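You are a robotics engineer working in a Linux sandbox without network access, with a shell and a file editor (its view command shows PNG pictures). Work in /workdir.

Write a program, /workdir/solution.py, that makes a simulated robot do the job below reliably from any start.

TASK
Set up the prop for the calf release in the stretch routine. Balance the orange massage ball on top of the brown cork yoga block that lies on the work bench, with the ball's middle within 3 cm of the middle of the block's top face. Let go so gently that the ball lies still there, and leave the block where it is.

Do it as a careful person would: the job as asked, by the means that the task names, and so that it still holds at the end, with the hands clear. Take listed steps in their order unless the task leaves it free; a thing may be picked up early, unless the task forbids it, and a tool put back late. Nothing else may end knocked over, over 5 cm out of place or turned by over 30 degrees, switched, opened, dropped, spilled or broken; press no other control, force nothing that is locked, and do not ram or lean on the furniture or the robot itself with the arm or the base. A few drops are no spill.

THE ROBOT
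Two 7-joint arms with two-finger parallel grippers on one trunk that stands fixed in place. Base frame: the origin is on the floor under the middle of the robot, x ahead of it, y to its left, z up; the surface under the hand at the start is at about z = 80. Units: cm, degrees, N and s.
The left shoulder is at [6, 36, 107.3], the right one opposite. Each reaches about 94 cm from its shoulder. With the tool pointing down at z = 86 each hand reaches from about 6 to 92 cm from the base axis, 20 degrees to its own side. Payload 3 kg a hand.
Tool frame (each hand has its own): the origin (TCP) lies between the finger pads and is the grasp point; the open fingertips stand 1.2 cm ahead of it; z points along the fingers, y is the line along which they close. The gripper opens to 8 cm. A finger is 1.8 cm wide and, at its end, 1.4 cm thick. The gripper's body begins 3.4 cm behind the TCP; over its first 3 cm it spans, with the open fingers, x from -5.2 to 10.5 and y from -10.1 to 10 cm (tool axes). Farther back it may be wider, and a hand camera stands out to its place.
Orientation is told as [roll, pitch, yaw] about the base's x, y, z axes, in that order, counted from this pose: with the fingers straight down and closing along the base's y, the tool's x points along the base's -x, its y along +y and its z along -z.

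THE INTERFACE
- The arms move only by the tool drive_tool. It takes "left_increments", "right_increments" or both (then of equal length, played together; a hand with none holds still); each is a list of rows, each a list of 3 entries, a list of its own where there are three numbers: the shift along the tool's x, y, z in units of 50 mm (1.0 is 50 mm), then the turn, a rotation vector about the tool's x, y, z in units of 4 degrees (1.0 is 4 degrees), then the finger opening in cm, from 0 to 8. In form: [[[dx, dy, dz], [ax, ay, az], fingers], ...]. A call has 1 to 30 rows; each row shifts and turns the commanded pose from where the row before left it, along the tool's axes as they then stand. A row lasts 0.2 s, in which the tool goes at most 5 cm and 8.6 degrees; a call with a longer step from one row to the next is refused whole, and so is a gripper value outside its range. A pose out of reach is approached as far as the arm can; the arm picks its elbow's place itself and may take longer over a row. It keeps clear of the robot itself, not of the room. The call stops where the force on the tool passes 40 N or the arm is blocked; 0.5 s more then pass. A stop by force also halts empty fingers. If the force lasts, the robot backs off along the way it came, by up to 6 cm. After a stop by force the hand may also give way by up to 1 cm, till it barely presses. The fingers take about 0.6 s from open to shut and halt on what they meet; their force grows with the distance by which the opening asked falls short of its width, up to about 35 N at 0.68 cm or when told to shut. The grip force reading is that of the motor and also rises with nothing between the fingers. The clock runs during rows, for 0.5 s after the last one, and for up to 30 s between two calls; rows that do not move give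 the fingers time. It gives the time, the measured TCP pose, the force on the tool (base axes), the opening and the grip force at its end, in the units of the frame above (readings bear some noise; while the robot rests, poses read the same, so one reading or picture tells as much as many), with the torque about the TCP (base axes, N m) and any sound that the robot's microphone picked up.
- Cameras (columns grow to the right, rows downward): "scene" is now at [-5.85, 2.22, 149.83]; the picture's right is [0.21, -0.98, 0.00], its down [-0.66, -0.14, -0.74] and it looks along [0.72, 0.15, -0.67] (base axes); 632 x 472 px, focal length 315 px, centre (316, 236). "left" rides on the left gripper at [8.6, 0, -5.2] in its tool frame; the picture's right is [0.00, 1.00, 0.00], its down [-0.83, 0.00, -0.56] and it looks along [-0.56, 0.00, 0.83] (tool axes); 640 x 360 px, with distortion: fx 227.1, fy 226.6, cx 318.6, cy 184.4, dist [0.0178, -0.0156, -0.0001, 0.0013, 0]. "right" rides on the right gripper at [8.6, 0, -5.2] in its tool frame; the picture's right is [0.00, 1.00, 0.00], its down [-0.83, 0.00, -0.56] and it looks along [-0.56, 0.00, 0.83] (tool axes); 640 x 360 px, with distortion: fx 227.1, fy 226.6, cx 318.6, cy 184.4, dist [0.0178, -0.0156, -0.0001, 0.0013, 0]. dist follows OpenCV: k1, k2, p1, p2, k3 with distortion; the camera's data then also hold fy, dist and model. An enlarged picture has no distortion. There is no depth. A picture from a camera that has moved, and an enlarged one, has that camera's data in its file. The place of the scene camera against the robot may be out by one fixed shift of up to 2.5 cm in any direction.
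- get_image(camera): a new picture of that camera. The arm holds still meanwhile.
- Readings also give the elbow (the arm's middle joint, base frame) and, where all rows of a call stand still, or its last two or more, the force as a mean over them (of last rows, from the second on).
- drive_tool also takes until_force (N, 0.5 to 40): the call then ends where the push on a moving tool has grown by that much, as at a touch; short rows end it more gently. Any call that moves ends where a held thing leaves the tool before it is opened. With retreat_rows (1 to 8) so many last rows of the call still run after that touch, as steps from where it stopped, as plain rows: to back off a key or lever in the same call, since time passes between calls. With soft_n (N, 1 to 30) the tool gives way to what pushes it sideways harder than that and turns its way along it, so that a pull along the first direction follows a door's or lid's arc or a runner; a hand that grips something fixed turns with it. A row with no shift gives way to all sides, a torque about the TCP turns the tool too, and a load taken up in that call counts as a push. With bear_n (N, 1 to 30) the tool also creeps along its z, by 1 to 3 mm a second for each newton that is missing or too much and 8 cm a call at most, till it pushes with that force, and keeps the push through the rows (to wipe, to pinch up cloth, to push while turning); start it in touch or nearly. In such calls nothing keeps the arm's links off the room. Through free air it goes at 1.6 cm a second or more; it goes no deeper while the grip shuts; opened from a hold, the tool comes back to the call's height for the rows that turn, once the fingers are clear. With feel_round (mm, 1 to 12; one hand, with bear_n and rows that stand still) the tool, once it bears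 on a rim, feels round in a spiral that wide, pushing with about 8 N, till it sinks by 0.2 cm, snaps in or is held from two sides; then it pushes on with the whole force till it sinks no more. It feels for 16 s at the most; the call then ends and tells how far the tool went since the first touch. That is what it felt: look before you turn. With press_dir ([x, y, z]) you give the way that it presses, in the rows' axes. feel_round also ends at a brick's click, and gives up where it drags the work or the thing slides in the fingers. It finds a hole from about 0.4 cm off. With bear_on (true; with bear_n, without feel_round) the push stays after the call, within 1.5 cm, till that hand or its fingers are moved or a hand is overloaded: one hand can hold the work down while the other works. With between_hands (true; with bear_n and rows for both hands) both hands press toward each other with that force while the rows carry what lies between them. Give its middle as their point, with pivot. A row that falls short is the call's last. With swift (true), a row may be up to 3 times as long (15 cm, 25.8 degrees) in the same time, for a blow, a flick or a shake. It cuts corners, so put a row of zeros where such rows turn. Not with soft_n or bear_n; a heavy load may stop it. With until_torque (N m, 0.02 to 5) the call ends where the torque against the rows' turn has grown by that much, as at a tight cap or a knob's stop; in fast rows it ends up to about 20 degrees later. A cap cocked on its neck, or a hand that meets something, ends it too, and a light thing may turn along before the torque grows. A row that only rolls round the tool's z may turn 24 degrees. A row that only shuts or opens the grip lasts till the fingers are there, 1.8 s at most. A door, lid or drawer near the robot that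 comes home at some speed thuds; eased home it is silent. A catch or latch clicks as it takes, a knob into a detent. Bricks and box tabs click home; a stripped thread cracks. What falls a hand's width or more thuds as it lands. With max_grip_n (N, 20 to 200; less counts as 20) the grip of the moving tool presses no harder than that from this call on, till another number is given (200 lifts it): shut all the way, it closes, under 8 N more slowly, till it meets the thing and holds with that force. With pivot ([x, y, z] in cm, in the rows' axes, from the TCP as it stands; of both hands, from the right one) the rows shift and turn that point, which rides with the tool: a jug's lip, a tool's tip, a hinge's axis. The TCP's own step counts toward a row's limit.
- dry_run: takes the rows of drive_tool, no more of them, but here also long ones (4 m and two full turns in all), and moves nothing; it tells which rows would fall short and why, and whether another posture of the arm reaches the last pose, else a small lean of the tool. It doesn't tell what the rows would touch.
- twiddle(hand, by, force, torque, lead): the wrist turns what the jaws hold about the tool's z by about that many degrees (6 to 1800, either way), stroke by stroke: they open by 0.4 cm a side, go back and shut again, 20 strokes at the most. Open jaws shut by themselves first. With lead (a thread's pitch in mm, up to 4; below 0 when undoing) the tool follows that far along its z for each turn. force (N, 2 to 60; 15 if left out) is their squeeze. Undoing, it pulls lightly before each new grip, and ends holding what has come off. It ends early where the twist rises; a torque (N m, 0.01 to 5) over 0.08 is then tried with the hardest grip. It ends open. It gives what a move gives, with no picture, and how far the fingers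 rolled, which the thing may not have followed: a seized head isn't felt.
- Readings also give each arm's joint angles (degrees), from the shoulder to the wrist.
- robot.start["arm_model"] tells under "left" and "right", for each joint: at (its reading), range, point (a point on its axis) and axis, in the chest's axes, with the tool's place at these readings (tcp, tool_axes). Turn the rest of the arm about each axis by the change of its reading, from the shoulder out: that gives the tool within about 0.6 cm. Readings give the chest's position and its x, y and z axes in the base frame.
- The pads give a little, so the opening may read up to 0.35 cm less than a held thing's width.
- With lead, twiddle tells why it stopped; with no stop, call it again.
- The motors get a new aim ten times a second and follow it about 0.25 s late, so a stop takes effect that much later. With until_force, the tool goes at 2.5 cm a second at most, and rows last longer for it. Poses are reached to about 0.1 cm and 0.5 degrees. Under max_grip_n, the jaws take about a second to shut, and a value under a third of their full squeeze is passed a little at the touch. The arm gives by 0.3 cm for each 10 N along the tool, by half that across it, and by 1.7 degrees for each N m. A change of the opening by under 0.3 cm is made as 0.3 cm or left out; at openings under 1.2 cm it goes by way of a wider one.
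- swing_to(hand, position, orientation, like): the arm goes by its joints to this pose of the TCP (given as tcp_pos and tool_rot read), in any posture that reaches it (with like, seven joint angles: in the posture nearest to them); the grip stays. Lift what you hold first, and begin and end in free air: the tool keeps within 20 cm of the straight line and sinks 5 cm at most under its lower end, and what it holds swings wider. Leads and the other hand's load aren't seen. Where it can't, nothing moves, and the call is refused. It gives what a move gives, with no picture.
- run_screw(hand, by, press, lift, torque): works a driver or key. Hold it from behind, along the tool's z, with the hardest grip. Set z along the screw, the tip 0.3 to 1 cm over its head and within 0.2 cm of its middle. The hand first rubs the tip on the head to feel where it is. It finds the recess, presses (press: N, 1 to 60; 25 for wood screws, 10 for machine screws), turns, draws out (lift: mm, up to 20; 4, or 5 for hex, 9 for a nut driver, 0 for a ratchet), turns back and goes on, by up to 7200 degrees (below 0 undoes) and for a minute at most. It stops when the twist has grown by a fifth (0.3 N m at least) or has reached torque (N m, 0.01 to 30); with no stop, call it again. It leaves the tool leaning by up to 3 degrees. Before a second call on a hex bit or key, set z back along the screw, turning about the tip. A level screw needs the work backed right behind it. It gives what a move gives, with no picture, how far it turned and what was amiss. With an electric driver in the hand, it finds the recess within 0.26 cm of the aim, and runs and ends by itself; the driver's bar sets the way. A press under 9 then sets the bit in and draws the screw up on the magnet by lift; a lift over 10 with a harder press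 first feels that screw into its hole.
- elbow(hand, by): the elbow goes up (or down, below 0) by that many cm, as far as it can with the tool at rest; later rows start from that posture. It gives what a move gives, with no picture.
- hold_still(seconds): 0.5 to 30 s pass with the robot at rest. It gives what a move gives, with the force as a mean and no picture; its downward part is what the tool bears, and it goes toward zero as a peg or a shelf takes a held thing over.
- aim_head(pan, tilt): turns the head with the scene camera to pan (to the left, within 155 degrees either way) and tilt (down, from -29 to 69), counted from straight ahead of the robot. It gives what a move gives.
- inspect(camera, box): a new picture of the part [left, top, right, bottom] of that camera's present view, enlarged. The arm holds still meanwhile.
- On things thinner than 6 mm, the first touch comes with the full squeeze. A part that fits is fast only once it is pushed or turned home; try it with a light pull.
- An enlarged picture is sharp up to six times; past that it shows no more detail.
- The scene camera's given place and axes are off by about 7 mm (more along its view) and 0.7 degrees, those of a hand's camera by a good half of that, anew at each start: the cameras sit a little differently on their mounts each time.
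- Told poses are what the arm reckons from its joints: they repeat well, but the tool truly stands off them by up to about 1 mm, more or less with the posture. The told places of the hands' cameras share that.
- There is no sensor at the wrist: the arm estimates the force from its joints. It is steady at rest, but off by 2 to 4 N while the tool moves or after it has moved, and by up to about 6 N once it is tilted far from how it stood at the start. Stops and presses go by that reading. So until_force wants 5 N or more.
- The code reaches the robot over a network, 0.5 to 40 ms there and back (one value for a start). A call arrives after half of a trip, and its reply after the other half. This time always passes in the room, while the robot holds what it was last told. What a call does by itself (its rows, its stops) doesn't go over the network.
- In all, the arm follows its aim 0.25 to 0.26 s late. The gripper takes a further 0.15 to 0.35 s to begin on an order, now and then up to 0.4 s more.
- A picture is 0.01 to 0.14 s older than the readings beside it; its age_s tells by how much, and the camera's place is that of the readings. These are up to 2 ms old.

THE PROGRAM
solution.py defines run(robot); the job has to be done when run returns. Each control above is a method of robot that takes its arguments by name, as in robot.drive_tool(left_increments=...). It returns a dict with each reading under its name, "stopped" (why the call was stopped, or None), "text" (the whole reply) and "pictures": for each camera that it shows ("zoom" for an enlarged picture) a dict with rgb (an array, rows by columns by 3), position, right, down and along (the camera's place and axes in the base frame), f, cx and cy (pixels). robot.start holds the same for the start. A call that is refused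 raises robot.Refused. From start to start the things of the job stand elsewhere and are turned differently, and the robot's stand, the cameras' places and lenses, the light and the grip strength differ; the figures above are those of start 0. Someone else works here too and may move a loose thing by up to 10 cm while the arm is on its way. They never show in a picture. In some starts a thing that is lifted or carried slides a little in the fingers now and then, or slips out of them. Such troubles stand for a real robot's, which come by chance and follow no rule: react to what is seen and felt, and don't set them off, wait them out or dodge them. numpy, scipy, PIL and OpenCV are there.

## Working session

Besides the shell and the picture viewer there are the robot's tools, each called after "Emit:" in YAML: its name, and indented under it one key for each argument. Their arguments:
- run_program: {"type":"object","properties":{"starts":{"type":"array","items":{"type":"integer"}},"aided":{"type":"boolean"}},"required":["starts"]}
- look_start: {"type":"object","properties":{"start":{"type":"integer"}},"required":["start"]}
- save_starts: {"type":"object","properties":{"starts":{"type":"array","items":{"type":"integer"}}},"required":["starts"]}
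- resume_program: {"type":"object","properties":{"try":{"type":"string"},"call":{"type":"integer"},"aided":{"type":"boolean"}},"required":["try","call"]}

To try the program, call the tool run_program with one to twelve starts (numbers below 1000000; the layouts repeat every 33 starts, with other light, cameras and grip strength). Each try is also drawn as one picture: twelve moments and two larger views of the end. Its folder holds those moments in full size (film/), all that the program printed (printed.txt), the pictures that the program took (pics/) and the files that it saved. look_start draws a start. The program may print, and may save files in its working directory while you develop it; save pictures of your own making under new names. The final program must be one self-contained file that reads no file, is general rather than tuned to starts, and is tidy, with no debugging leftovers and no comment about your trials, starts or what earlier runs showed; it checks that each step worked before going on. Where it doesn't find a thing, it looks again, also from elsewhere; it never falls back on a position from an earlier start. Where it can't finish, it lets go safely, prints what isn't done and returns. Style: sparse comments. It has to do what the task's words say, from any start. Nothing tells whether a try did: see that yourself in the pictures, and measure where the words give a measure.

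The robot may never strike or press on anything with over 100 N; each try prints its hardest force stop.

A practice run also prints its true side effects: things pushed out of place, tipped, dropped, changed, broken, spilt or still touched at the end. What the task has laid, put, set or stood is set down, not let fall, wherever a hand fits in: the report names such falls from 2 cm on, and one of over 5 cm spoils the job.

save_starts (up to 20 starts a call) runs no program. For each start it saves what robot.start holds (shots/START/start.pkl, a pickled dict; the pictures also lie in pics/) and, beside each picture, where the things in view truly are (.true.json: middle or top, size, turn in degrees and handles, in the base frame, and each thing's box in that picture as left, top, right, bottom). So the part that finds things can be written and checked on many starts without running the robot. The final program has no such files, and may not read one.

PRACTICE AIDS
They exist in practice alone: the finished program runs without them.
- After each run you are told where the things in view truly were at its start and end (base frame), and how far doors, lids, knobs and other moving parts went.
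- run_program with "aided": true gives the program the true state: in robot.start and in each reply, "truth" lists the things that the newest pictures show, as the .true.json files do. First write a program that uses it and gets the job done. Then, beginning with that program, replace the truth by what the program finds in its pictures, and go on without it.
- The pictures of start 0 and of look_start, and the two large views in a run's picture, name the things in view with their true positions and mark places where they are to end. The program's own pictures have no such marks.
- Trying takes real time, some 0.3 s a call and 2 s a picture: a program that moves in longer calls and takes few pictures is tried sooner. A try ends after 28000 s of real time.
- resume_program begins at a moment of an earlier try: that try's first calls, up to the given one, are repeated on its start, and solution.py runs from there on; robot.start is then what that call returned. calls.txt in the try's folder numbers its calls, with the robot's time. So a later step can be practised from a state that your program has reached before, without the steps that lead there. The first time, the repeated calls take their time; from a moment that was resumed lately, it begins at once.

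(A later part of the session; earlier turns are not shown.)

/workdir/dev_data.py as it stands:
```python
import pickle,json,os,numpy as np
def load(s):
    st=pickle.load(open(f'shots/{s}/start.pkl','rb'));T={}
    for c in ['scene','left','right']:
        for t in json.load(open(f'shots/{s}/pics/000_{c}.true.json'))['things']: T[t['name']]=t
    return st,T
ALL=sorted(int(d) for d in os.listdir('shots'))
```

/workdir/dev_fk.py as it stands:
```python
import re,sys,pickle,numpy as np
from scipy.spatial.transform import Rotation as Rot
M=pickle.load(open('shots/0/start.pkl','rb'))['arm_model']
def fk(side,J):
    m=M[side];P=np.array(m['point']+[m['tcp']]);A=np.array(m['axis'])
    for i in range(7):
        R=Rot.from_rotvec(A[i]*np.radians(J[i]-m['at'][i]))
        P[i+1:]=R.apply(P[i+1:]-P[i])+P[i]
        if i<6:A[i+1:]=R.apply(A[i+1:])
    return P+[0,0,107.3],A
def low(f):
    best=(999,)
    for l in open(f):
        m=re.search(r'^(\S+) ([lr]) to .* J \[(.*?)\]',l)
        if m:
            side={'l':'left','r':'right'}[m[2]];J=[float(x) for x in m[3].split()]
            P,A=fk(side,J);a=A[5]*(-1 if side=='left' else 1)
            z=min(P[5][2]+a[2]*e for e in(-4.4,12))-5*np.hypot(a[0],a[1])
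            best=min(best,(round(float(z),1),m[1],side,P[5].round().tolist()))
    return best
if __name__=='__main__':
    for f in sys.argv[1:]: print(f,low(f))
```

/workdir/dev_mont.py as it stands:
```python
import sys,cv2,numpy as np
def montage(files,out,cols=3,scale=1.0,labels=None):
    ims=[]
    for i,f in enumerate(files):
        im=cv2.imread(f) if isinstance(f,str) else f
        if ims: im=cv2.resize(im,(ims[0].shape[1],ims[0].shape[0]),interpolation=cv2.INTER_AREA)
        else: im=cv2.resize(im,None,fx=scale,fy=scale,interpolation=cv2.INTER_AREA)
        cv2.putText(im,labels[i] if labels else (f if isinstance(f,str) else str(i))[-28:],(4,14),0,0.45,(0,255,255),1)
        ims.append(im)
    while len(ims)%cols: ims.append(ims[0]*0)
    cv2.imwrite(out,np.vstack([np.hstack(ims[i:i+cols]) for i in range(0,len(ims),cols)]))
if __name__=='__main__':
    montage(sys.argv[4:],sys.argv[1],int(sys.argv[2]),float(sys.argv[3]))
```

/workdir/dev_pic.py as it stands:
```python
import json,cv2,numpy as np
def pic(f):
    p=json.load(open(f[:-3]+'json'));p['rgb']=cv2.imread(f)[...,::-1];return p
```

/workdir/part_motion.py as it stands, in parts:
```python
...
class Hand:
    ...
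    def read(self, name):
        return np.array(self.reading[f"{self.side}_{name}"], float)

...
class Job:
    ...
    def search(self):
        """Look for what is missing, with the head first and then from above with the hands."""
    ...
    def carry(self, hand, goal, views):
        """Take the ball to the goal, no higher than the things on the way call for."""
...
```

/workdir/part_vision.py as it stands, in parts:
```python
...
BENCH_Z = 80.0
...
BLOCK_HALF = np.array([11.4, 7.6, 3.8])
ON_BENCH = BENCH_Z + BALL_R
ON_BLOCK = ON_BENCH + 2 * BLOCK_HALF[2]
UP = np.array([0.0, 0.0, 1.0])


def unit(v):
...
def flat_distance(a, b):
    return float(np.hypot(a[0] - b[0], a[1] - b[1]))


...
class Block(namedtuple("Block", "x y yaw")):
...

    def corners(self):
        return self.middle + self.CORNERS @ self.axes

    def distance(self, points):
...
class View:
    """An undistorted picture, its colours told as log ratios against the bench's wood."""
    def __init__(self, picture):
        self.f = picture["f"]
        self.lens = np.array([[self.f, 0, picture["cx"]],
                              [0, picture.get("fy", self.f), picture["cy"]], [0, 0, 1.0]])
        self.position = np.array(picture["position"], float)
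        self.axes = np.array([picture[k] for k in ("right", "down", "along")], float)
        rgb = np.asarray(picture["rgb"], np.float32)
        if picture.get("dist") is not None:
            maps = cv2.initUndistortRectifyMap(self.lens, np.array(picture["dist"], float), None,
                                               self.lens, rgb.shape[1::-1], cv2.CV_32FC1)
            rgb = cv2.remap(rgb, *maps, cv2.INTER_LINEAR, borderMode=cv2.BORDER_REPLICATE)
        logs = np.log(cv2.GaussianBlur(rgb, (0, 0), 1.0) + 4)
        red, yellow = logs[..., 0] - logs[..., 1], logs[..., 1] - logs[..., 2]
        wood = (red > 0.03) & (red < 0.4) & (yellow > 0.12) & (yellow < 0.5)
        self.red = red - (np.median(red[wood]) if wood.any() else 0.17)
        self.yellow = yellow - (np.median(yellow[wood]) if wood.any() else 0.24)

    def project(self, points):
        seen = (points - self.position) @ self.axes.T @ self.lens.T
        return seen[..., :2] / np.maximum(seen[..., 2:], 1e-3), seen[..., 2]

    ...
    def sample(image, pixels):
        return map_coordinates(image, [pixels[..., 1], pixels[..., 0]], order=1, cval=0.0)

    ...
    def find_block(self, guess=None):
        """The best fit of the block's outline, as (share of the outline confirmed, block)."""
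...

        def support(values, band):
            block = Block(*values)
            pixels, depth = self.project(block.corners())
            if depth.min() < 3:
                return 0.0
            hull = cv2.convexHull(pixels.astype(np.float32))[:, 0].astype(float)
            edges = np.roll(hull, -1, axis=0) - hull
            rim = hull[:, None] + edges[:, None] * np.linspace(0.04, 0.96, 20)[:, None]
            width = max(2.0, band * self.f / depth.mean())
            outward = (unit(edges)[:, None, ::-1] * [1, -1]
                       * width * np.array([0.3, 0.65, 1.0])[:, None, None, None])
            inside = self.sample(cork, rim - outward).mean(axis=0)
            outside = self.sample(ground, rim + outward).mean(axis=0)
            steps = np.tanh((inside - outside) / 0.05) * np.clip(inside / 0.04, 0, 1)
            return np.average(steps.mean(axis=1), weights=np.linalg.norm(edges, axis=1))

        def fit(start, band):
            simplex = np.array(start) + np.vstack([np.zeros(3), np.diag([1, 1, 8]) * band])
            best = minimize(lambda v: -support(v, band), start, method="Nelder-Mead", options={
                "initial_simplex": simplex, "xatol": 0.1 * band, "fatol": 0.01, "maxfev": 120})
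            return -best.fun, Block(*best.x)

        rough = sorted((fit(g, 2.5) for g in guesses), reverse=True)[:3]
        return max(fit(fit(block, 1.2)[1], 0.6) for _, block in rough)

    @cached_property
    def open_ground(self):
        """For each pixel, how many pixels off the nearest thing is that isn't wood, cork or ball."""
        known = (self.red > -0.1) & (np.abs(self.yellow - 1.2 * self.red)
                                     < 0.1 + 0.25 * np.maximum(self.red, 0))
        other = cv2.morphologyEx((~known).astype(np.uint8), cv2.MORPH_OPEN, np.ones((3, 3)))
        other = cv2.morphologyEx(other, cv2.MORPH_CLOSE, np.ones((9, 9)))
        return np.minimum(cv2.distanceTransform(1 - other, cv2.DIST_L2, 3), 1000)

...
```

```bash
cd /workdir; cat > dev_sum.py <<'E'
import sys,re,numpy as np
from dev_fk import low
for f in sys.argv[1:]:
    L=open(f).read().split('\n');carry=[];grasp=[];blk=[];maxerr=0;ih=[]
    for i,l in enumerate(L):
        if 'grip 0.0' in l:
            g=[x for x in L[:i] if ' to [' in x][-1]; m=re.search(r'([lr]) to .* t(-?\d+) y.* J \[(.*?)\]',g); J=m[3].split(); grasp.append(f'{m[1]} t{m[2]} j5 {J[4]} j7 {J[6]}')
            n=[x for x in L[i:] if ' to [' in x][:1]
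            if n: carry.append(re.search(r'to \[(.*?)\]',n[0])[1].split()[2])
        if l.startswith('   block'): blk.append(l.split()[1])
        if l.startswith('   inhand'): ih.append(l[10:])
        m=re.search(r'err \[(.*?)\]',l)
        if m and 'stopped' not in l: maxerr=max(maxerr,np.linalg.norm([float(x) for x in m[1].split()]))
    print(f.split('/')[1],grasp,'carry',*carry,'blk',*blk[3:],'err %.1f'%maxerr,'wrist',low(f)[0],'inhand',ih[-3:-2],ih[-1:],ih.count('None'))
E
python3 dev_sum.py runs/007*/trace.txt
```

```text
007_start12 ['l t45 j5 -40 j7 -152'] carry 96.75 blk 0.42 0.57 0.88 0.88 err 0.2 wrist 83.8 inhand ['[0.04 0.27 0.17]'] ['[-1.4   0.24  0.29]'] 0
007_start15 ['l t35 j5 -38 j7 -80'] carry 96.75 blk 0.72 0.55 0.72 0.72 err 0.2 wrist 90.5 inhand ['[-0.27 -0.32  0.48]'] ['[-0.13 -0.31  0.55]'] 0
007_start2 ['r t45 j5 -38 j7 -154', 'l t15 j5 -21 j7 -169'] carry 85.85 96.75 blk 0.76 0.87 0.68 0.92 0.92 err 0.2 wrist 84.0 inhand ['[ 0.31 -0.11 -0.21]'] ['[ 0.31 -0.1  -0.23]'] 0
007_start20 ['l t20 j5 -21 j7 -73'] carry 96.75 blk 0.84 0.70 0.92 0.92 err 0.2 wrist 95.6 inhand ['[ 0.68 -0.14 -0.8 ]'] ['[-1.31 -0.06 -0.4 ]'] 0
007_start25 ['r t5 j5 19 j7 -194', 'l t10 j5 -13 j7 -174'] carry 85.78 96.75 blk 0.06 0.79 0.65 0.89 0.89 err 0.3 wrist 94.1 inhand ['[0.18 0.08 0.03]'] ['[-0.94  0.09  0.18]'] 0
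007_start29 ['l t20 j5 -9 j7 -173'] carry 96.75 blk 0.46 0.39 0.55 0.55 err 0.2 wrist 94.2 inhand ['[-0.34  0.23  0.78]'] ['[-0.32  0.26  0.78]'] 0
007_start3 ['r t20 j5 7 j7 -173'] carry 96.75 blk 0.49 0.47 0.68 0.68 err 0.4 wrist 94.1 inhand ['[-0.09 -0.37  0.44]'] ['[-0.09 -0.29  0.39]'] 0
007_start9 ['r t20 j5 -20 j7 -141', 'l t20 j5 -17 j7 -182'] carry 85.79 96.75 blk 0.11 0.37 0.53 0.86 0.86 err 0.2 wrist 92.7 inhand ['[-0.01 -0.25  0.12]'] ['[-0.02 -0.2   0.11]'] 0
```

Emit:
run_program:
  starts: [1004,1007,1016,1017,1021,1022,2018,2027]

```text
start 1004: the program ran to its end; ended at 57 s after 32 calls; force stops 0; side effects: none; picture: runs/008_start1004/film.png
truly, at the start (base frame, cm): massage ball middle [53.5, 1.0, 83.1], turned -42.0 degrees; yoga block middle [79.7, 43.9, 83.8], turned 159.0 degrees
truly, at the end (base frame, cm): massage ball middle [79.5, 44.3, 90.7], turned -10.0 degrees; yoga block middle [79.7, 43.9, 83.8], turned 159.0 degrees
truly, parts that move: middle bench drawer slides from 0 (shut) to 360 (open) mm: 0 at the start, 0 to 0 on the way, 0 at the end; left bench drawer slides from 0 (shut) to 360 (open) mm: 0 at the start, 0 to 0 on the way, 0 at the end
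The ball lies still, 0.4 cm from the middle of the block's top.

start 1007: the program ran to its end; ended at 57 s after 34 calls; force stops 0; side effects: none; picture: runs/008_start1007/film.png
truly, at the start (base frame, cm): massage ball middle [66.5, 9.3, 83.1], turned 26.0 degrees; yoga block middle [87.2, 17.1, 83.8], turned -84.0 degrees; add key middle [78.1, -35.5, 85.9], slid to -0.0 (shut 0.0, open 0.2); start key middle [78.1, -39.5, 85.9], slid to -0.0 (shut 0.0, open 0.2); hold timer middle [77.5, -39.5, 82.9], turned -90.0 degrees; clear key middle [78.1, -43.5, 85.9], slid to -0.0 (shut 0.0, open 0.2)
truly, at the end (base frame, cm): massage ball middle [87.2, 16.8, 90.7], turned 46.0 degrees; yoga block middle [87.2, 17.1, 83.8], turned -84.0 degrees
truly, parts that move: add key slides from 0 (shut) to 2 (open) mm: -0 at the start, -0 to -0 on the way, -0 at the end; start key slides from 0 (shut) to 2 (open) mm: -0 at the start, -0 to -0 on the way, -0 at the end; clear key slides from 0 (shut) to 2 (open) mm: -0 at the start, -0 to -0 on the way, -0 at the end; middle bench drawer slides from 0 (shut) to 360 (open) mm: 0 at the start, 0 to 0 on the way, 0 at the end
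The ball lies still, 0.3 cm from the middle of the block's top.

start 1016: the program ran to its end; ended at 66 s after 33 calls; force stops 0; side effects: none; picture: runs/008_start1016/film.png
truly, at the start (base frame, cm): massage ball middle [87.2, -18.0, 83.1], turned -53.0 degrees; yoga block middle [68.5, 24.3, 83.8], turned 47.0 degrees; add key middle [73.1, -35.5, 85.9], slid to -0.0 (shut 0.0, open 0.2); start key middle [73.1, -39.5, 85.9], slid to -0.0 (shut 0.0, open 0.2); hold timer middle [72.5, -39.5, 82.9], turned -90.0 degrees; clear key middle [73.1, -43.5, 85.9], slid to -0.0 (shut 0.0, open 0.2); mat spray trigger middle [91.0, -36.9, 98.0], turned to -0.0 degrees (shut 0.0, open 20.0); sponge middle [82.5, -37.5, 81.6]; strap ring middle [69.7, -49.5, 80.2], turned 0.0 degrees; middle bench drawer middle [65.0, 0.0, 66.8], slid to 0.0 (shut 0.0, open 36.0); mat spray middle [94.0, -36.5, 91.2], turned 8.0 degrees
truly, at the end (base frame, cm): massage ball middle [68.1, 23.0, 90.7], turned -23.0 degrees; yoga block middle [68.5, 24.3, 83.8], turned 47.0 degrees
truly, parts that move: add key slides from 0 (shut) to 2 (open) mm: -0 at the start, -0 to -0 on the way, -0 at the end; start key slides from 0 (shut) to 2 (open) mm: -0 at the start, -0 to -0 on the way, -0 at the end; clear key slides from 0 (shut) to 2 (open) mm: -0 at the start, -0 to -0 on the way, -0 at the end; mat spray trigger turns from 0 (shut) to 20 (open) degrees: -0 at the start, -0 to -0 on the way, -0 at the end; middle bench drawer slides from 0 (shut) to 360 (open) mm: 0 at the start, 0 to 0 on the way, 0 at the end
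The ball lies still, 1.5 cm from the middle of the block's top.

start 1017: the program ran to its end; ended at 96 s after 54 calls; force stops 0; side effects: none; picture: runs/008_start1017/film.png
truly, at the start (base frame, cm): massage ball middle [66.2, -42.9, 83.1], turned -118.0 degrees; yoga block middle [82.1, 15.2, 83.8], turned -167.0 degrees; add key middle [83.1, -35.5, 85.9], slid to -0.0 (shut 0.0, open 0.2); start key middle [83.1, -39.5, 85.9], slid to -0.0 (shut 0.0, open 0.2)
truly, at the end (base frame, cm): massage ball middle [81.5, 15.1, 90.7], turned -67.0 degrees; yoga block middle [82.1, 15.2, 83.8], turned -167.0 degrees
truly, parts that move: add key slides from 0 (shut) to 2 (open) mm: -0 at the start, -0 to -0 on the way, -0 at the end; start key slides from 0 (shut) to 2 (open) mm: -0 at the start, -0 to -0 on the way, -0 at the end; clear key slides from 0 (shut) to 2 (open) mm: -0 at the start, -0 to -0 on the way, -0 at the end; mat spray trigger turns from 0 (shut) to 20 (open) degrees: -0 at the start, -0 to -0 on the way, -0 at the end; right bench drawer slides from 0 (shut) to 360 (open) mm: 0 at the start, 0 to 0 on the way, 0 at the end; middle bench drawer slides from 0 (shut) to 360 (open) mm: 0 at the start, 0 to 0 on the way, 0 at the end
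The ball lies still, 0.6 cm from the middle of the block's top.

start 1021: the program ran to its end; ended at 57 s after 32 calls; force stops 0; side effects: none; picture: runs/008_start1021/film.png
truly, at the start (base frame, cm): massage ball middle [63.2, -7.1, 83.1], turned -55.0 degrees; yoga block middle [96.8, 22.0, 83.8], turned 125.0 degrees
truly, at the end (base frame, cm): massage ball middle [96.3, 22.3, 90.7], turned -35.0 degrees; yoga block middle [96.8, 22.0, 83.8], turned 125.0 degrees
truly, parts that move: middle bench drawer slides from 0 (shut) to 360 (open) mm: 0 at the start, 0 to 0 on the way, 0 at the end; add key slides from 0 (shut) to 2 (open) mm: -0 at the start, -0 to -0 on the way, -0 at the end
The ball lies still, 0.5 cm from the middle of the block's top.

start 1022: the program ran to its end; ended at 57 s after 32 calls; force stops 0; side effects: none; picture: runs/008_start1022/film.png
truly, at the start (base frame, cm): massage ball middle [50.7, 8.1, 83.1], turned -146.0 degrees; yoga block middle [91.7, 21.0, 83.8], turned -89.0 degrees; add key middle [73.1, -40.5, 85.9], slid to -0.0 (shut 0.0, open 0.2); start key middle [73.1, -44.5, 85.9], slid to -0.0 (shut 0.0, open 0.2); hold timer middle [72.5, -44.5, 82.9], turned -90.0 degrees; middle bench drawer middle [65.0, -5.0, 66.8], slid to 0.0 (shut 0.0, open 36.0); clear key middle [73.1, -48.5, 85.9], slid to -0.0 (shut 0.0, open 0.2); mat spray trigger middle [91.0, -41.9, 98.0], turned to -0.0 degrees (shut 0.0, open 20.0); sponge middle [82.5, -42.5, 81.6]
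truly, at the end (base frame, cm): massage ball middle [91.5, 21.9, 90.7], turned -133.0 degrees; yoga block middle [91.7, 21.0, 83.8], turned -89.0 degrees; clear key middle [73.1, -48.5, 85.9], slid to -0.0 (shut 0.0, open 0.2)
truly, parts that move: add key slides from 0 (shut) to 2 (open) mm: -0 at the start, -0 to -0 on the way, -0 at the end; start key slides from 0 (shut) to 2 (open) mm: -0 at the start, -0 to -0 on the way, -0 at the end; middle bench drawer slides from 0 (shut) to 360 (open) mm: 0 at the start, 0 to 0 on the way, 0 at the end; clear key slides from 0 (shut) to 2 (open) mm: -0 at the start, -0 to -0 on the way, -0 at the end; mat spray trigger turns from 0 (shut) to 20 (open) degrees: -0 at the start, -0 to -0 on the way, -0 at the end
The ball lies still, 0.9 cm from the middle of the block's top.

start 2018: the program ran to its end; ended at 58 s after 34 calls; force stops 0; side effects: none; picture: runs/008_start2018/film.png
truly, at the start (base frame, cm): massage ball middle [64.8, -6.3, 83.1], turned 170.0 degrees; yoga block middle [91.4, 22.4, 83.8], turned 158.0 degrees; add key middle [78.1, -35.5, 85.9], slid to -0.0 (shut 0.0, open 0.2); start key middle [78.1, -39.5, 85.9], slid to -0.0 (shut 0.0, open 0.2); hold timer middle [77.5, -39.5, 82.9], turned -90.0 degrees; clear key middle [78.1, -43.5, 85.9], slid to -0.0 (shut 0.0, open 0.2); mat spray trigger middle [96.0, -36.9, 98.0], turned to -0.0 degrees (shut 0.0, open 20.0); strap ring middle [74.7, -49.5, 80.2], turned 0.0 degrees; sponge middle [87.5, -37.5, 81.6]
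truly, at the end (base frame, cm): massage ball middle [91.1, 23.2, 90.7], turned -160.0 degrees; yoga block middle [91.4, 22.4, 83.8], turned 158.0 degrees
truly, parts that move: add key slides from 0 (shut) to 2 (open) mm: -0 at the start, -0 to -0 on the way, -0 at the end; start key slides from 0 (shut) to 2 (open) mm: -0 at the start, -0 to -0 on the way, -0 at the end; clear key slides from 0 (shut) to 2 (open) mm: -0 at the start, -0 to -0 on the way, -0 at the end; mat spray trigger turns from 0 (shut) to 20 (open) degrees: -0 at the start, -0 to -0 on the way, -0 at the end; middle bench drawer slides from 0 (shut) to 360 (open) mm: 0 at the start, 0 to 0 on the way, 0 at the end
The ball lies still, 1.2 cm from the middle of the block's top.

start 2027: the program ran to its end; ended at 59 s after 33 calls; force stops 0; side effects: none; picture: runs/008_start2027/film.png
truly, at the start (base frame, cm): massage ball middle [53.5, 1.0, 83.1], turned -42.0 degrees; yoga block middle [79.7, 43.9, 83.8], turned 159.0 degrees
truly, at the end (base frame, cm): massage ball middle [79.5, 44.0, 90.7], turned -10.0 degrees; yoga block middle [79.7, 43.9, 83.8], turned 159.0 degrees
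truly, parts that move: middle bench drawer slides from 0 (shut) to 360 (open) mm: 0 at the start, 0 to 0 on the way, 0 at the end; add key slides from 0 (shut) to 2 (open) mm: -0 at the start, -0 to -0 on the way, -0 at the end; left bench drawer slides from 0 (shut) to 360 (open) mm: 0 at the start, 0 to 0 on the way, 0 at the end
The ball lies still, 0.3 cm from the middle of the block's top.
```

```bash
cd /workdir; short(){ sed -E 's/ err .* w / w /; s/ F \[[^]]*\] J \[[^]]*\]//; s/stopped in row.*changed[a-z ;]*/TOUCH /; s/, \[[0-9., -]*83.8\]//'; }; for s in 007_start12 007_start20 008_start1016 008_start1007; do echo == $s; grep -A11 'grip 0.0' runs/$s/trace.txt | short; done; python3 dev_sum.py runs/008*/trace.txt
```

```text
== 007_start12
22.4 grip 0.0 w 5.65 37.3 [85.85  1.68 83.25] [[85.9, 1.7, 83.1]]
   inhand [0.04 0.27 0.17]
25.3 l to [85.85  1.68 96.75] t45 y-203 w 5.65  [[86.0, 1.7, 96.5]]
30.0 l to [70.93 36.54 96.75] t30 y-180 w 5.55  [[69.9, 36.6, 95.8]]
   inhand [-1.4   0.24  0.37]
   block 0.57 [ 76.48  36.47 116.07]
32.7 l to [77.7  36.45 93.07] t20 y-180 w 5.55  [[76.5, 36.5, 92.2]]
   inhand [-1.4   0.24  0.29]
33.6 l to [77.74 36.45 92.49] t20 y-180 w 5.55  [[76.4, 36.5, 91.6]]
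37.2 l to [77.74 36.45 90.29] t20 y-180 w 5.55 TOUCH [[76.4, 36.5, 90.5]]
38.1 l to [77.7  36.48 91.45] t20 y-180 w 5.55  [[76.4, 36.5, 90.5]]
39.4 grip 6.2 w 6.18 0.8 [77.72 36.47 91.45] [[76.4, 36.5, 90.7]]
== 007_start20
25.0 grip 0.0 w 5.73 34.5 [75.93 12.73 83.33] [[75.9, 12.6, 83.1]]
   inhand [ 0.68 -0.14 -0.8 ]
27.8 l to [75.93 12.73 96.75] t20 y-108 w 5.73  [[75.7, 12.0, 96.2]]
30.9 l to [67.76 31.01 96.75] t30 y-185 w 5.26  [[66.1, 31.0, 95.3]]
   inhand [-1.34 -0.1  -0.39]
   block 0.70 [72.84 30.51 22.67]
33.7 l to [74.46 30.41 93.5 ] t20 y-185 w 5.26  [[72.6, 30.4, 92.2]]
   inhand [-1.31 -0.06 -0.4 ]
34.5 l to [74.44 30.46 92.98] t20 y-185 w 5.26  [[72.6, 30.5, 91.9]]
38.7 l to [74.44 30.46 90.78] t20 y-185 w 5.25 TOUCH [[72.7, 30.5, 90.5]]
39.6 l to [74.5  30.49 91.8 ] t20 y-185 w 5.25  [[72.7, 30.5, 90.6]]
40.9 grip 6.2 w 6.25 0.0 [74.51 30.48 91.8 ] [[72.7, 30.5, 90.7]]
== 008_start1016
20.8 grip 0.0 w 5.62 39.2 [ 87.17 -18.14  83.22] 
   inhand [-0.61  0.28  1.07]
23.7 r to [ 87.17 -18.14  96.75] t20 y193 w 5.62  
29.2 r to [64.8  20.77 96.75] t30 y224 w 5.53  
   inhand [-2.08  0.27  1.27]
   block 0.43 [ 68.08  22.98 226.78]
31.6 r to [68.86 23.7  93.32] t35 y224 w 5.53  
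   inhand [-1.98  0.27  1.17]
32.6 r to [68.84 23.69 92.68] t35 y224 w 5.53  
36.4 r to [68.84 23.69 90.48] t35 y224 w 5.53 TOUCH 
37.3 r to [68.78 23.64 91.75] t35 y224 w 5.53  
38.6 grip 6.2 w 6.21 0.0 [68.79 23.64 91.7 ] 
== 008_start1007
21.8 grip 0.0 w 5.74 27.6 [66.12  9.22 83.32] 
   inhand [ 0.28  0.23 -0.25]
24.6 l to [66.12  9.22 96.75] t20 y-214 w 5.74  
27.9 l to [87.47 15.98 96.75] t30 y-194 w 5.74  
   inhand [ 0.27  0.21 -0.24]
   block 0.69 [86.97 16.9  95.99]
29.5 l to [82.11 18.04 96.75] t30 y-193 w 5.74  
   inhand [ 0.24  0.21 -0.24]
   block 0.74 [86.96 16.87 96.65]
32.2 l to [86.96 16.84 92.45] t20 y-193 w 5.74  
   inhand [ 0.27  0.19 -0.21]
33.2 l to [86.92 16.84 91.96] t20 y-193 w 5.74  
008_start1004 ['l t20 j5 -12 j7 -158'] carry 96.75 blk 0.30 0.64 0.86 0.86 err 0.2 wrist 93.6 inhand ['[ 0.04 -0.49  0.21]'] ['[-0.   -0.49  0.15]'] 0
008_start1007 ['l t20 j5 -4 j7 -189'] carry 96.75 blk 0.39 0.69 0.74 0.93 0.93 err 0.1 wrist 94.8 inhand ['[ 0.27  0.21 -0.24]'] ['[ 0.27  0.19 -0.21]'] 0
008_start1016 ['r t20 j5 -26 j7 -169'] carry 96.75 blk 0.43 0.43 0.69 0.69 err 0.2 wrist 93.6 inhand ['[-0.61  0.28  1.07]'] ['[-1.98  0.27  1.17]'] 0
008_start1017 ['r t20 j5 14 j7 -191', 'l t0 j5 -11 j7 -175'] carry 85.83 96.75 blk 0.02 0.61 0.60 0.87 0.87 err 0.1 wrist 94.6 inhand ['[-0.09  0.2   0.34]'] ['[-0.07  0.2   0.34]'] 0
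008_start1021 ['l t0 j5 -13 j7 -173'] carry 96.75 blk 0.42 0.49 0.85 0.85 err 0.1 wrist 91.7 inhand ['[-0.05 -0.06  0.08]'] ['[-0.77 -0.    0.49]'] 0
008_start1022 ['l t10 j5 10 j7 -177'] carry 96.75 blk 0.38 0.47 0.73 0.73 err 0.2 wrist 96.9 inhand ['[-0.17 -0.33  0.5 ]'] ['[-0.75 -0.3   0.67]'] 0
008_start2018 ['l t5 j5 -14 j7 -172'] carry 96.75 blk 0.48 0.41 0.62 0.62 err 0.3 wrist 96.6 inhand ['[-0.59  0.16  0.99]'] ['[-0.44  0.16  0.94]'] 0
008_start2027 ['l t20 j5 -12 j7 -158'] carry 96.75 blk 0.32 0.68 0.89 0.89 err 0.2 wrist 93.9 inhand ['[ 0.05 -0.06  0.03]'] ['[-0.76 -0.06  0.25]'] 0
```

```bash
cd /workdir; head -6 runs/008_start1007/trace.txt; head -6 runs/008_start2018/trace.txt; cat > dev_over.py <<'E'
import sys,glob,re
from dev_data import load
from dev_pic import pic
from dev_mont import montage
from part_vision import *
def true_block(f):
    k=load(int(re.search(r'start(\d+)',f)[1])%33)[1]['yoga block'];return Block(*k['centre'][:2],k['yaw'])
def over(f):
    p=pic(f);v=View(p);im=cv2.imread(f)
    if 'dist' in p: im=cv2.undistort(im,v.lens,np.array(p['dist'],float))
    K=true_block(f);sc,B=v.find_block(K)
    t=cv2.applyColorMap(np.clip(128+(2*v.red+v.yellow)/3*800,0,255).astype(np.uint8),cv2.COLORMAP_TURBO)
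    for b,c in((K,(0,255,0)),(B,(255,0,255))):
        cv2.polylines(im,[cv2.convexHull(v.project(b.corners())[0].astype(np.int32))],True,c,1)
    return [im,t],[f[9:19]+f[-13:-4],'%.2f'%sc]
if __name__=='__main__':
    r=[over(f) for f in sys.argv[1:]]
    montage(sum([a for a,b in r],[]),'pics/m1.jpg',4,0.7,sum([b for a,b in r],[]))
E
python3 dev_over.py $(for s in 008_start1016 007_start29 008_start2018 007_start3; do ls runs/$s/pics/*.png | sed -n 8p; done) runs/008_start1007/pics/000_scene.png  runs/008_start1007/pics/000_left.png
```

```text
   block 0.79 [92.33 14.79 95.21]
   block 0.67 [86.6  17.59 96.15]
   block 0.70 [87.53 17.73 95.39]
   ball 1.00 [70.7   7.18 83.15] from [ -6.3    5.64 151.37]
   ball 1.00 [65.61  9.79 83.15] from [ 43.34 -17.41 116.29]
   ball 1.00 [66.58  9.69 83.15] from [ 40.28  36.91 117.55]
   block 0.83 [ 92.98  22.83 158.95]
   block 0.58 [ 90.22  21.52 153.2 ]
   block 0.56 [ 90.26  22.25 159.23]
   ball 1.00 [66.35 -5.94 83.15] from [ -5.71  -0.06 149.69]
   ball 1.00 [64.32 -6.88 83.15] from [ 51.26 -24.94 114.88]
   ball 1.00 [64.01 -5.57 83.15] from [ 36.05  25.79 120.59]
```

View /workdir/pics/m1.jpg

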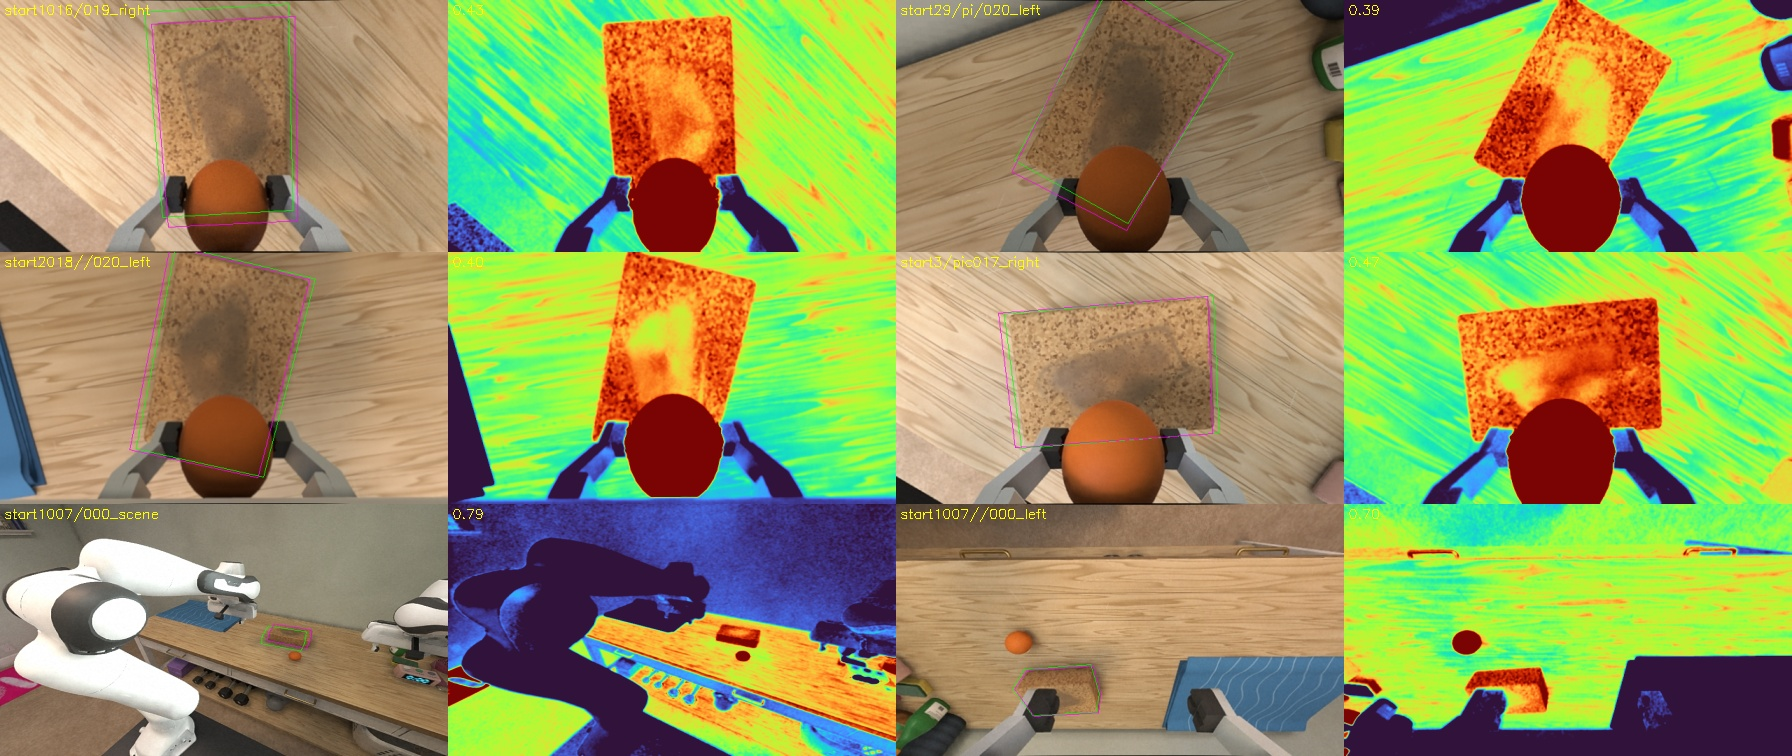

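```bash
cd /workdir; python3 - <<'E'
s=open('part_vision.py').read()
s=s.replace('''    def corners(self):
        return self.middle + self.CORNERS @ self.axes
''','''    def corners(self, size=1.0):
        return self.middle + size * self.CORNERS @ self.axes
''')
a=s.index('        def support(values, band)');b=s.index('            if depth.min() < 3')
s=s[:a]+'''        def support(values, band):
            pixels, depth = self.project(Block(*values[:3]).corners(values[3]))
'''+s[b:]
s=s.replace('''            return np.average(steps.mean(axis=1), weights=np.linalg.norm(edges, axis=1))
''','''            return (np.average(steps.mean(axis=1), weights=np.linalg.norm(edges, axis=1))
                    - 10 * (values[3] - BLOCK_LOOKS) ** 2)
''')
a=s.index('        def fit(start, band)');b=s.index('    @cached_property')
s=s[:a]+'''        def fit(start, band):
            simplex = np.array(start) + np.vstack([np.zeros(4), np.diag([1, 1, 8, -0.03]) * band])
            best = minimize(lambda v: -support(v, band), start, method="Nelder-Mead", options={
                "initial_simplex": simplex, "xatol": 0.1 * band, "fatol": 0.01, "maxfev": 160})
            return -best.fun, tuple(best.x)

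        rough = sorted((fit((*g, BLOCK_LOOKS), 2.5) for g in guesses), reverse=True)[:3]
        share, values = max(fit(fit(values, 1.2)[1], 0.6) for _, values in rough)
        self.size = values[3]
        return share, Block(*values[:3])

'''+s[b:]
s=s.replace("ON_BENCH = ","BLOCK_LOOKS = 0.975  # its rounded edges make the outline look this much smaller\nON_BENCH = ",1)
s=s.replace('''        wood = (red > 0.03) & (red < 0.4) & (yellow > 0.12) & (yellow < 0.5)
        self.red = red - (np.median(red[wood]) if wood.any() else 0.17)
        self.yellow = yellow - (np.median(yellow[wood]) if wood.any() else 0.24)
''','''        pixels = self.project(WORK_AREA)[0]
        tones = np.c_[self.sample(red, pixels), self.sample(yellow, pixels)]
        tones = tones[((tones > (0.02, 0.08)) & (tones < (0.4, 0.5))).all(axis=1)]
        wood = np.median(tones, axis=0) if len(tones) > 50 else (0.17, 0.24)
        self.red, self.yellow = red - np.float32(wood[0]), yellow - np.float32(wood[1])
''')
s=s.replace("UP = np.array([0.0, 0.0, 1.0])\n","UP = np.array([0.0, 0.0, 1.0])\nWORK_AREA = np.array([(x, y, BENCH_Z) for x in range(45, 110) for y in range(-55, 56)])\n")
open('part_vision.py','w').write(s)
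E
cat > dev_blk.py <<'E'
import glob,sys
from dev_over import *
for d in sorted(sum([glob.glob(a) for a in sys.argv[1:]],[])):
    o=d[5:]
    for f in sorted(glob.glob(d+'/pics/*.png'))[3:]:
        if 'scene' in f: continue
        v=View(pic(f));K=true_block(f)
        sc,B=v.find_block(K)
        if sc>0.28: o+=' | z%.0f %.2f e%.1f s%.3f'%(v.position[2],sc,flat_distance(B,K),getattr(v,'size',0))
    print(o)
E
python3 dev_blk.py 'runs/007*' 'runs/008*'
```

```text
007_start12 | z117 0.37 e6.2 s0.970 | z106 0.77 e0.3 s0.972 | z101 0.74 e0.3 s0.967 | z117 0.93 e0.3 s0.980 | z117 0.94 e0.3 s0.980
007_start15 | z117 0.83 e0.6 s0.973 | z100 0.37 e0.2 s0.952 | z106 0.71 e0.6 s0.965 | z100 0.68 e0.6 s0.953 | z117 0.92 e0.6 s0.972 | z117 0.92 e0.6 s0.972
007_start2 | z117 0.76 e1.0 s0.992 | z117 0.90 e0.6 s0.987 | z106 0.72 e0.1 s0.978 | z102 0.54 e0.1 s0.967 | z117 0.93 e0.3 s0.989 | z117 0.93 e0.3 s0.988
007_start20 | z117 0.83 e0.3 s0.997 | z106 0.62 e0.6 s0.987 | z101 0.67 e0.3 s0.999 | z117 0.91 e0.1 s1.000 | z117 0.92 e0.2 s1.000
007_start25 | z117 0.90 e0.3 s0.977 | z106 0.71 e0.3 s0.978 | z102 0.68 e0.2 s0.971 | z117 0.92 e0.3 s0.983 | z117 0.92 e0.2 s0.983
007_start29 | z117 0.91 e1.1 s0.950 | z106 0.71 e0.2 s0.934 | z100 0.69 e0.2 s0.933 | z117 0.92 e0.4 s0.959 | z117 0.92 e0.4 s0.960
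007_start3 | z117 0.74 e0.8 s0.960 | z105 0.74 e0.4 s0.962 | z100 0.76 e0.6 s0.957 | z117 0.90 e0.4 s0.972 | z117 0.90 e0.4 s0.972
007_start9 | z117 0.37 e0.3 s0.982 | z106 0.58 e0.5 s0.970 | z102 0.44 e0.5 s0.970 | z117 0.89 e0.5 s0.983 | z117 0.90 e0.4 s0.983
008_start1004 | z117 0.36 e16.7 s0.976 | z106 0.70 e0.6 s0.977 | z100 0.70 e0.6 s0.976 | z117 0.89 e0.6 s0.981 | z117 0.90 e0.6 s0.981
008_start1007 | z117 0.55 e0.2 s0.986 | z106 0.69 e0.3 s0.995 | z106 0.74 e0.3 s0.995 | z100 0.74 e0.2 s0.997 | z117 0.93 e0.3 s0.996 | z117 0.93 e0.2 s0.996
008_start1016 | z117 0.49 e1.9 s0.938 | z105 0.64 e0.2 s0.927 | z102 0.53 e0.4 s0.924 | z117 0.92 e0.1 s0.968 | z117 0.93 e0.1 s0.968
008_start1017 | z117 0.74 e0.5 s0.965 | z106 0.72 e0.1 s0.971 | z100 0.68 e0.2 s0.966 | z117 0.94 e0.1 s0.978 | z117 0.94 e0.1 s0.979
008_start1021 | z117 0.43 e0.3 s0.974 | z106 0.73 e0.1 s0.968 | z103 0.52 e0.2 s0.962 | z117 0.92 e0.0 s0.977 | z117 0.92 e0.0 s0.978
008_start1022 | z117 0.37 e15.6 s0.974 | z106 0.73 e0.2 s0.955 | z102 0.66 e0.3 s0.948 | z117 0.89 e0.2 s0.971 | z117 0.89 e0.2 s0.971
008_start2018 | z117 0.55 e0.6 s0.967 | z105 0.68 e0.4 s0.948 | z102 0.51 e0.9 s0.932 | z117 0.89 e0.5 s0.965 | z117 0.89 e0.5 s0.965
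008_start2027 | z117 0.34 e15.5 s0.920 | z106 0.71 e0.2 s0.980 | z101 0.71 e0.4 s0.980 | z117 0.90 e0.4 s0.988 | z117 0.90 e0.3 s0.987
```

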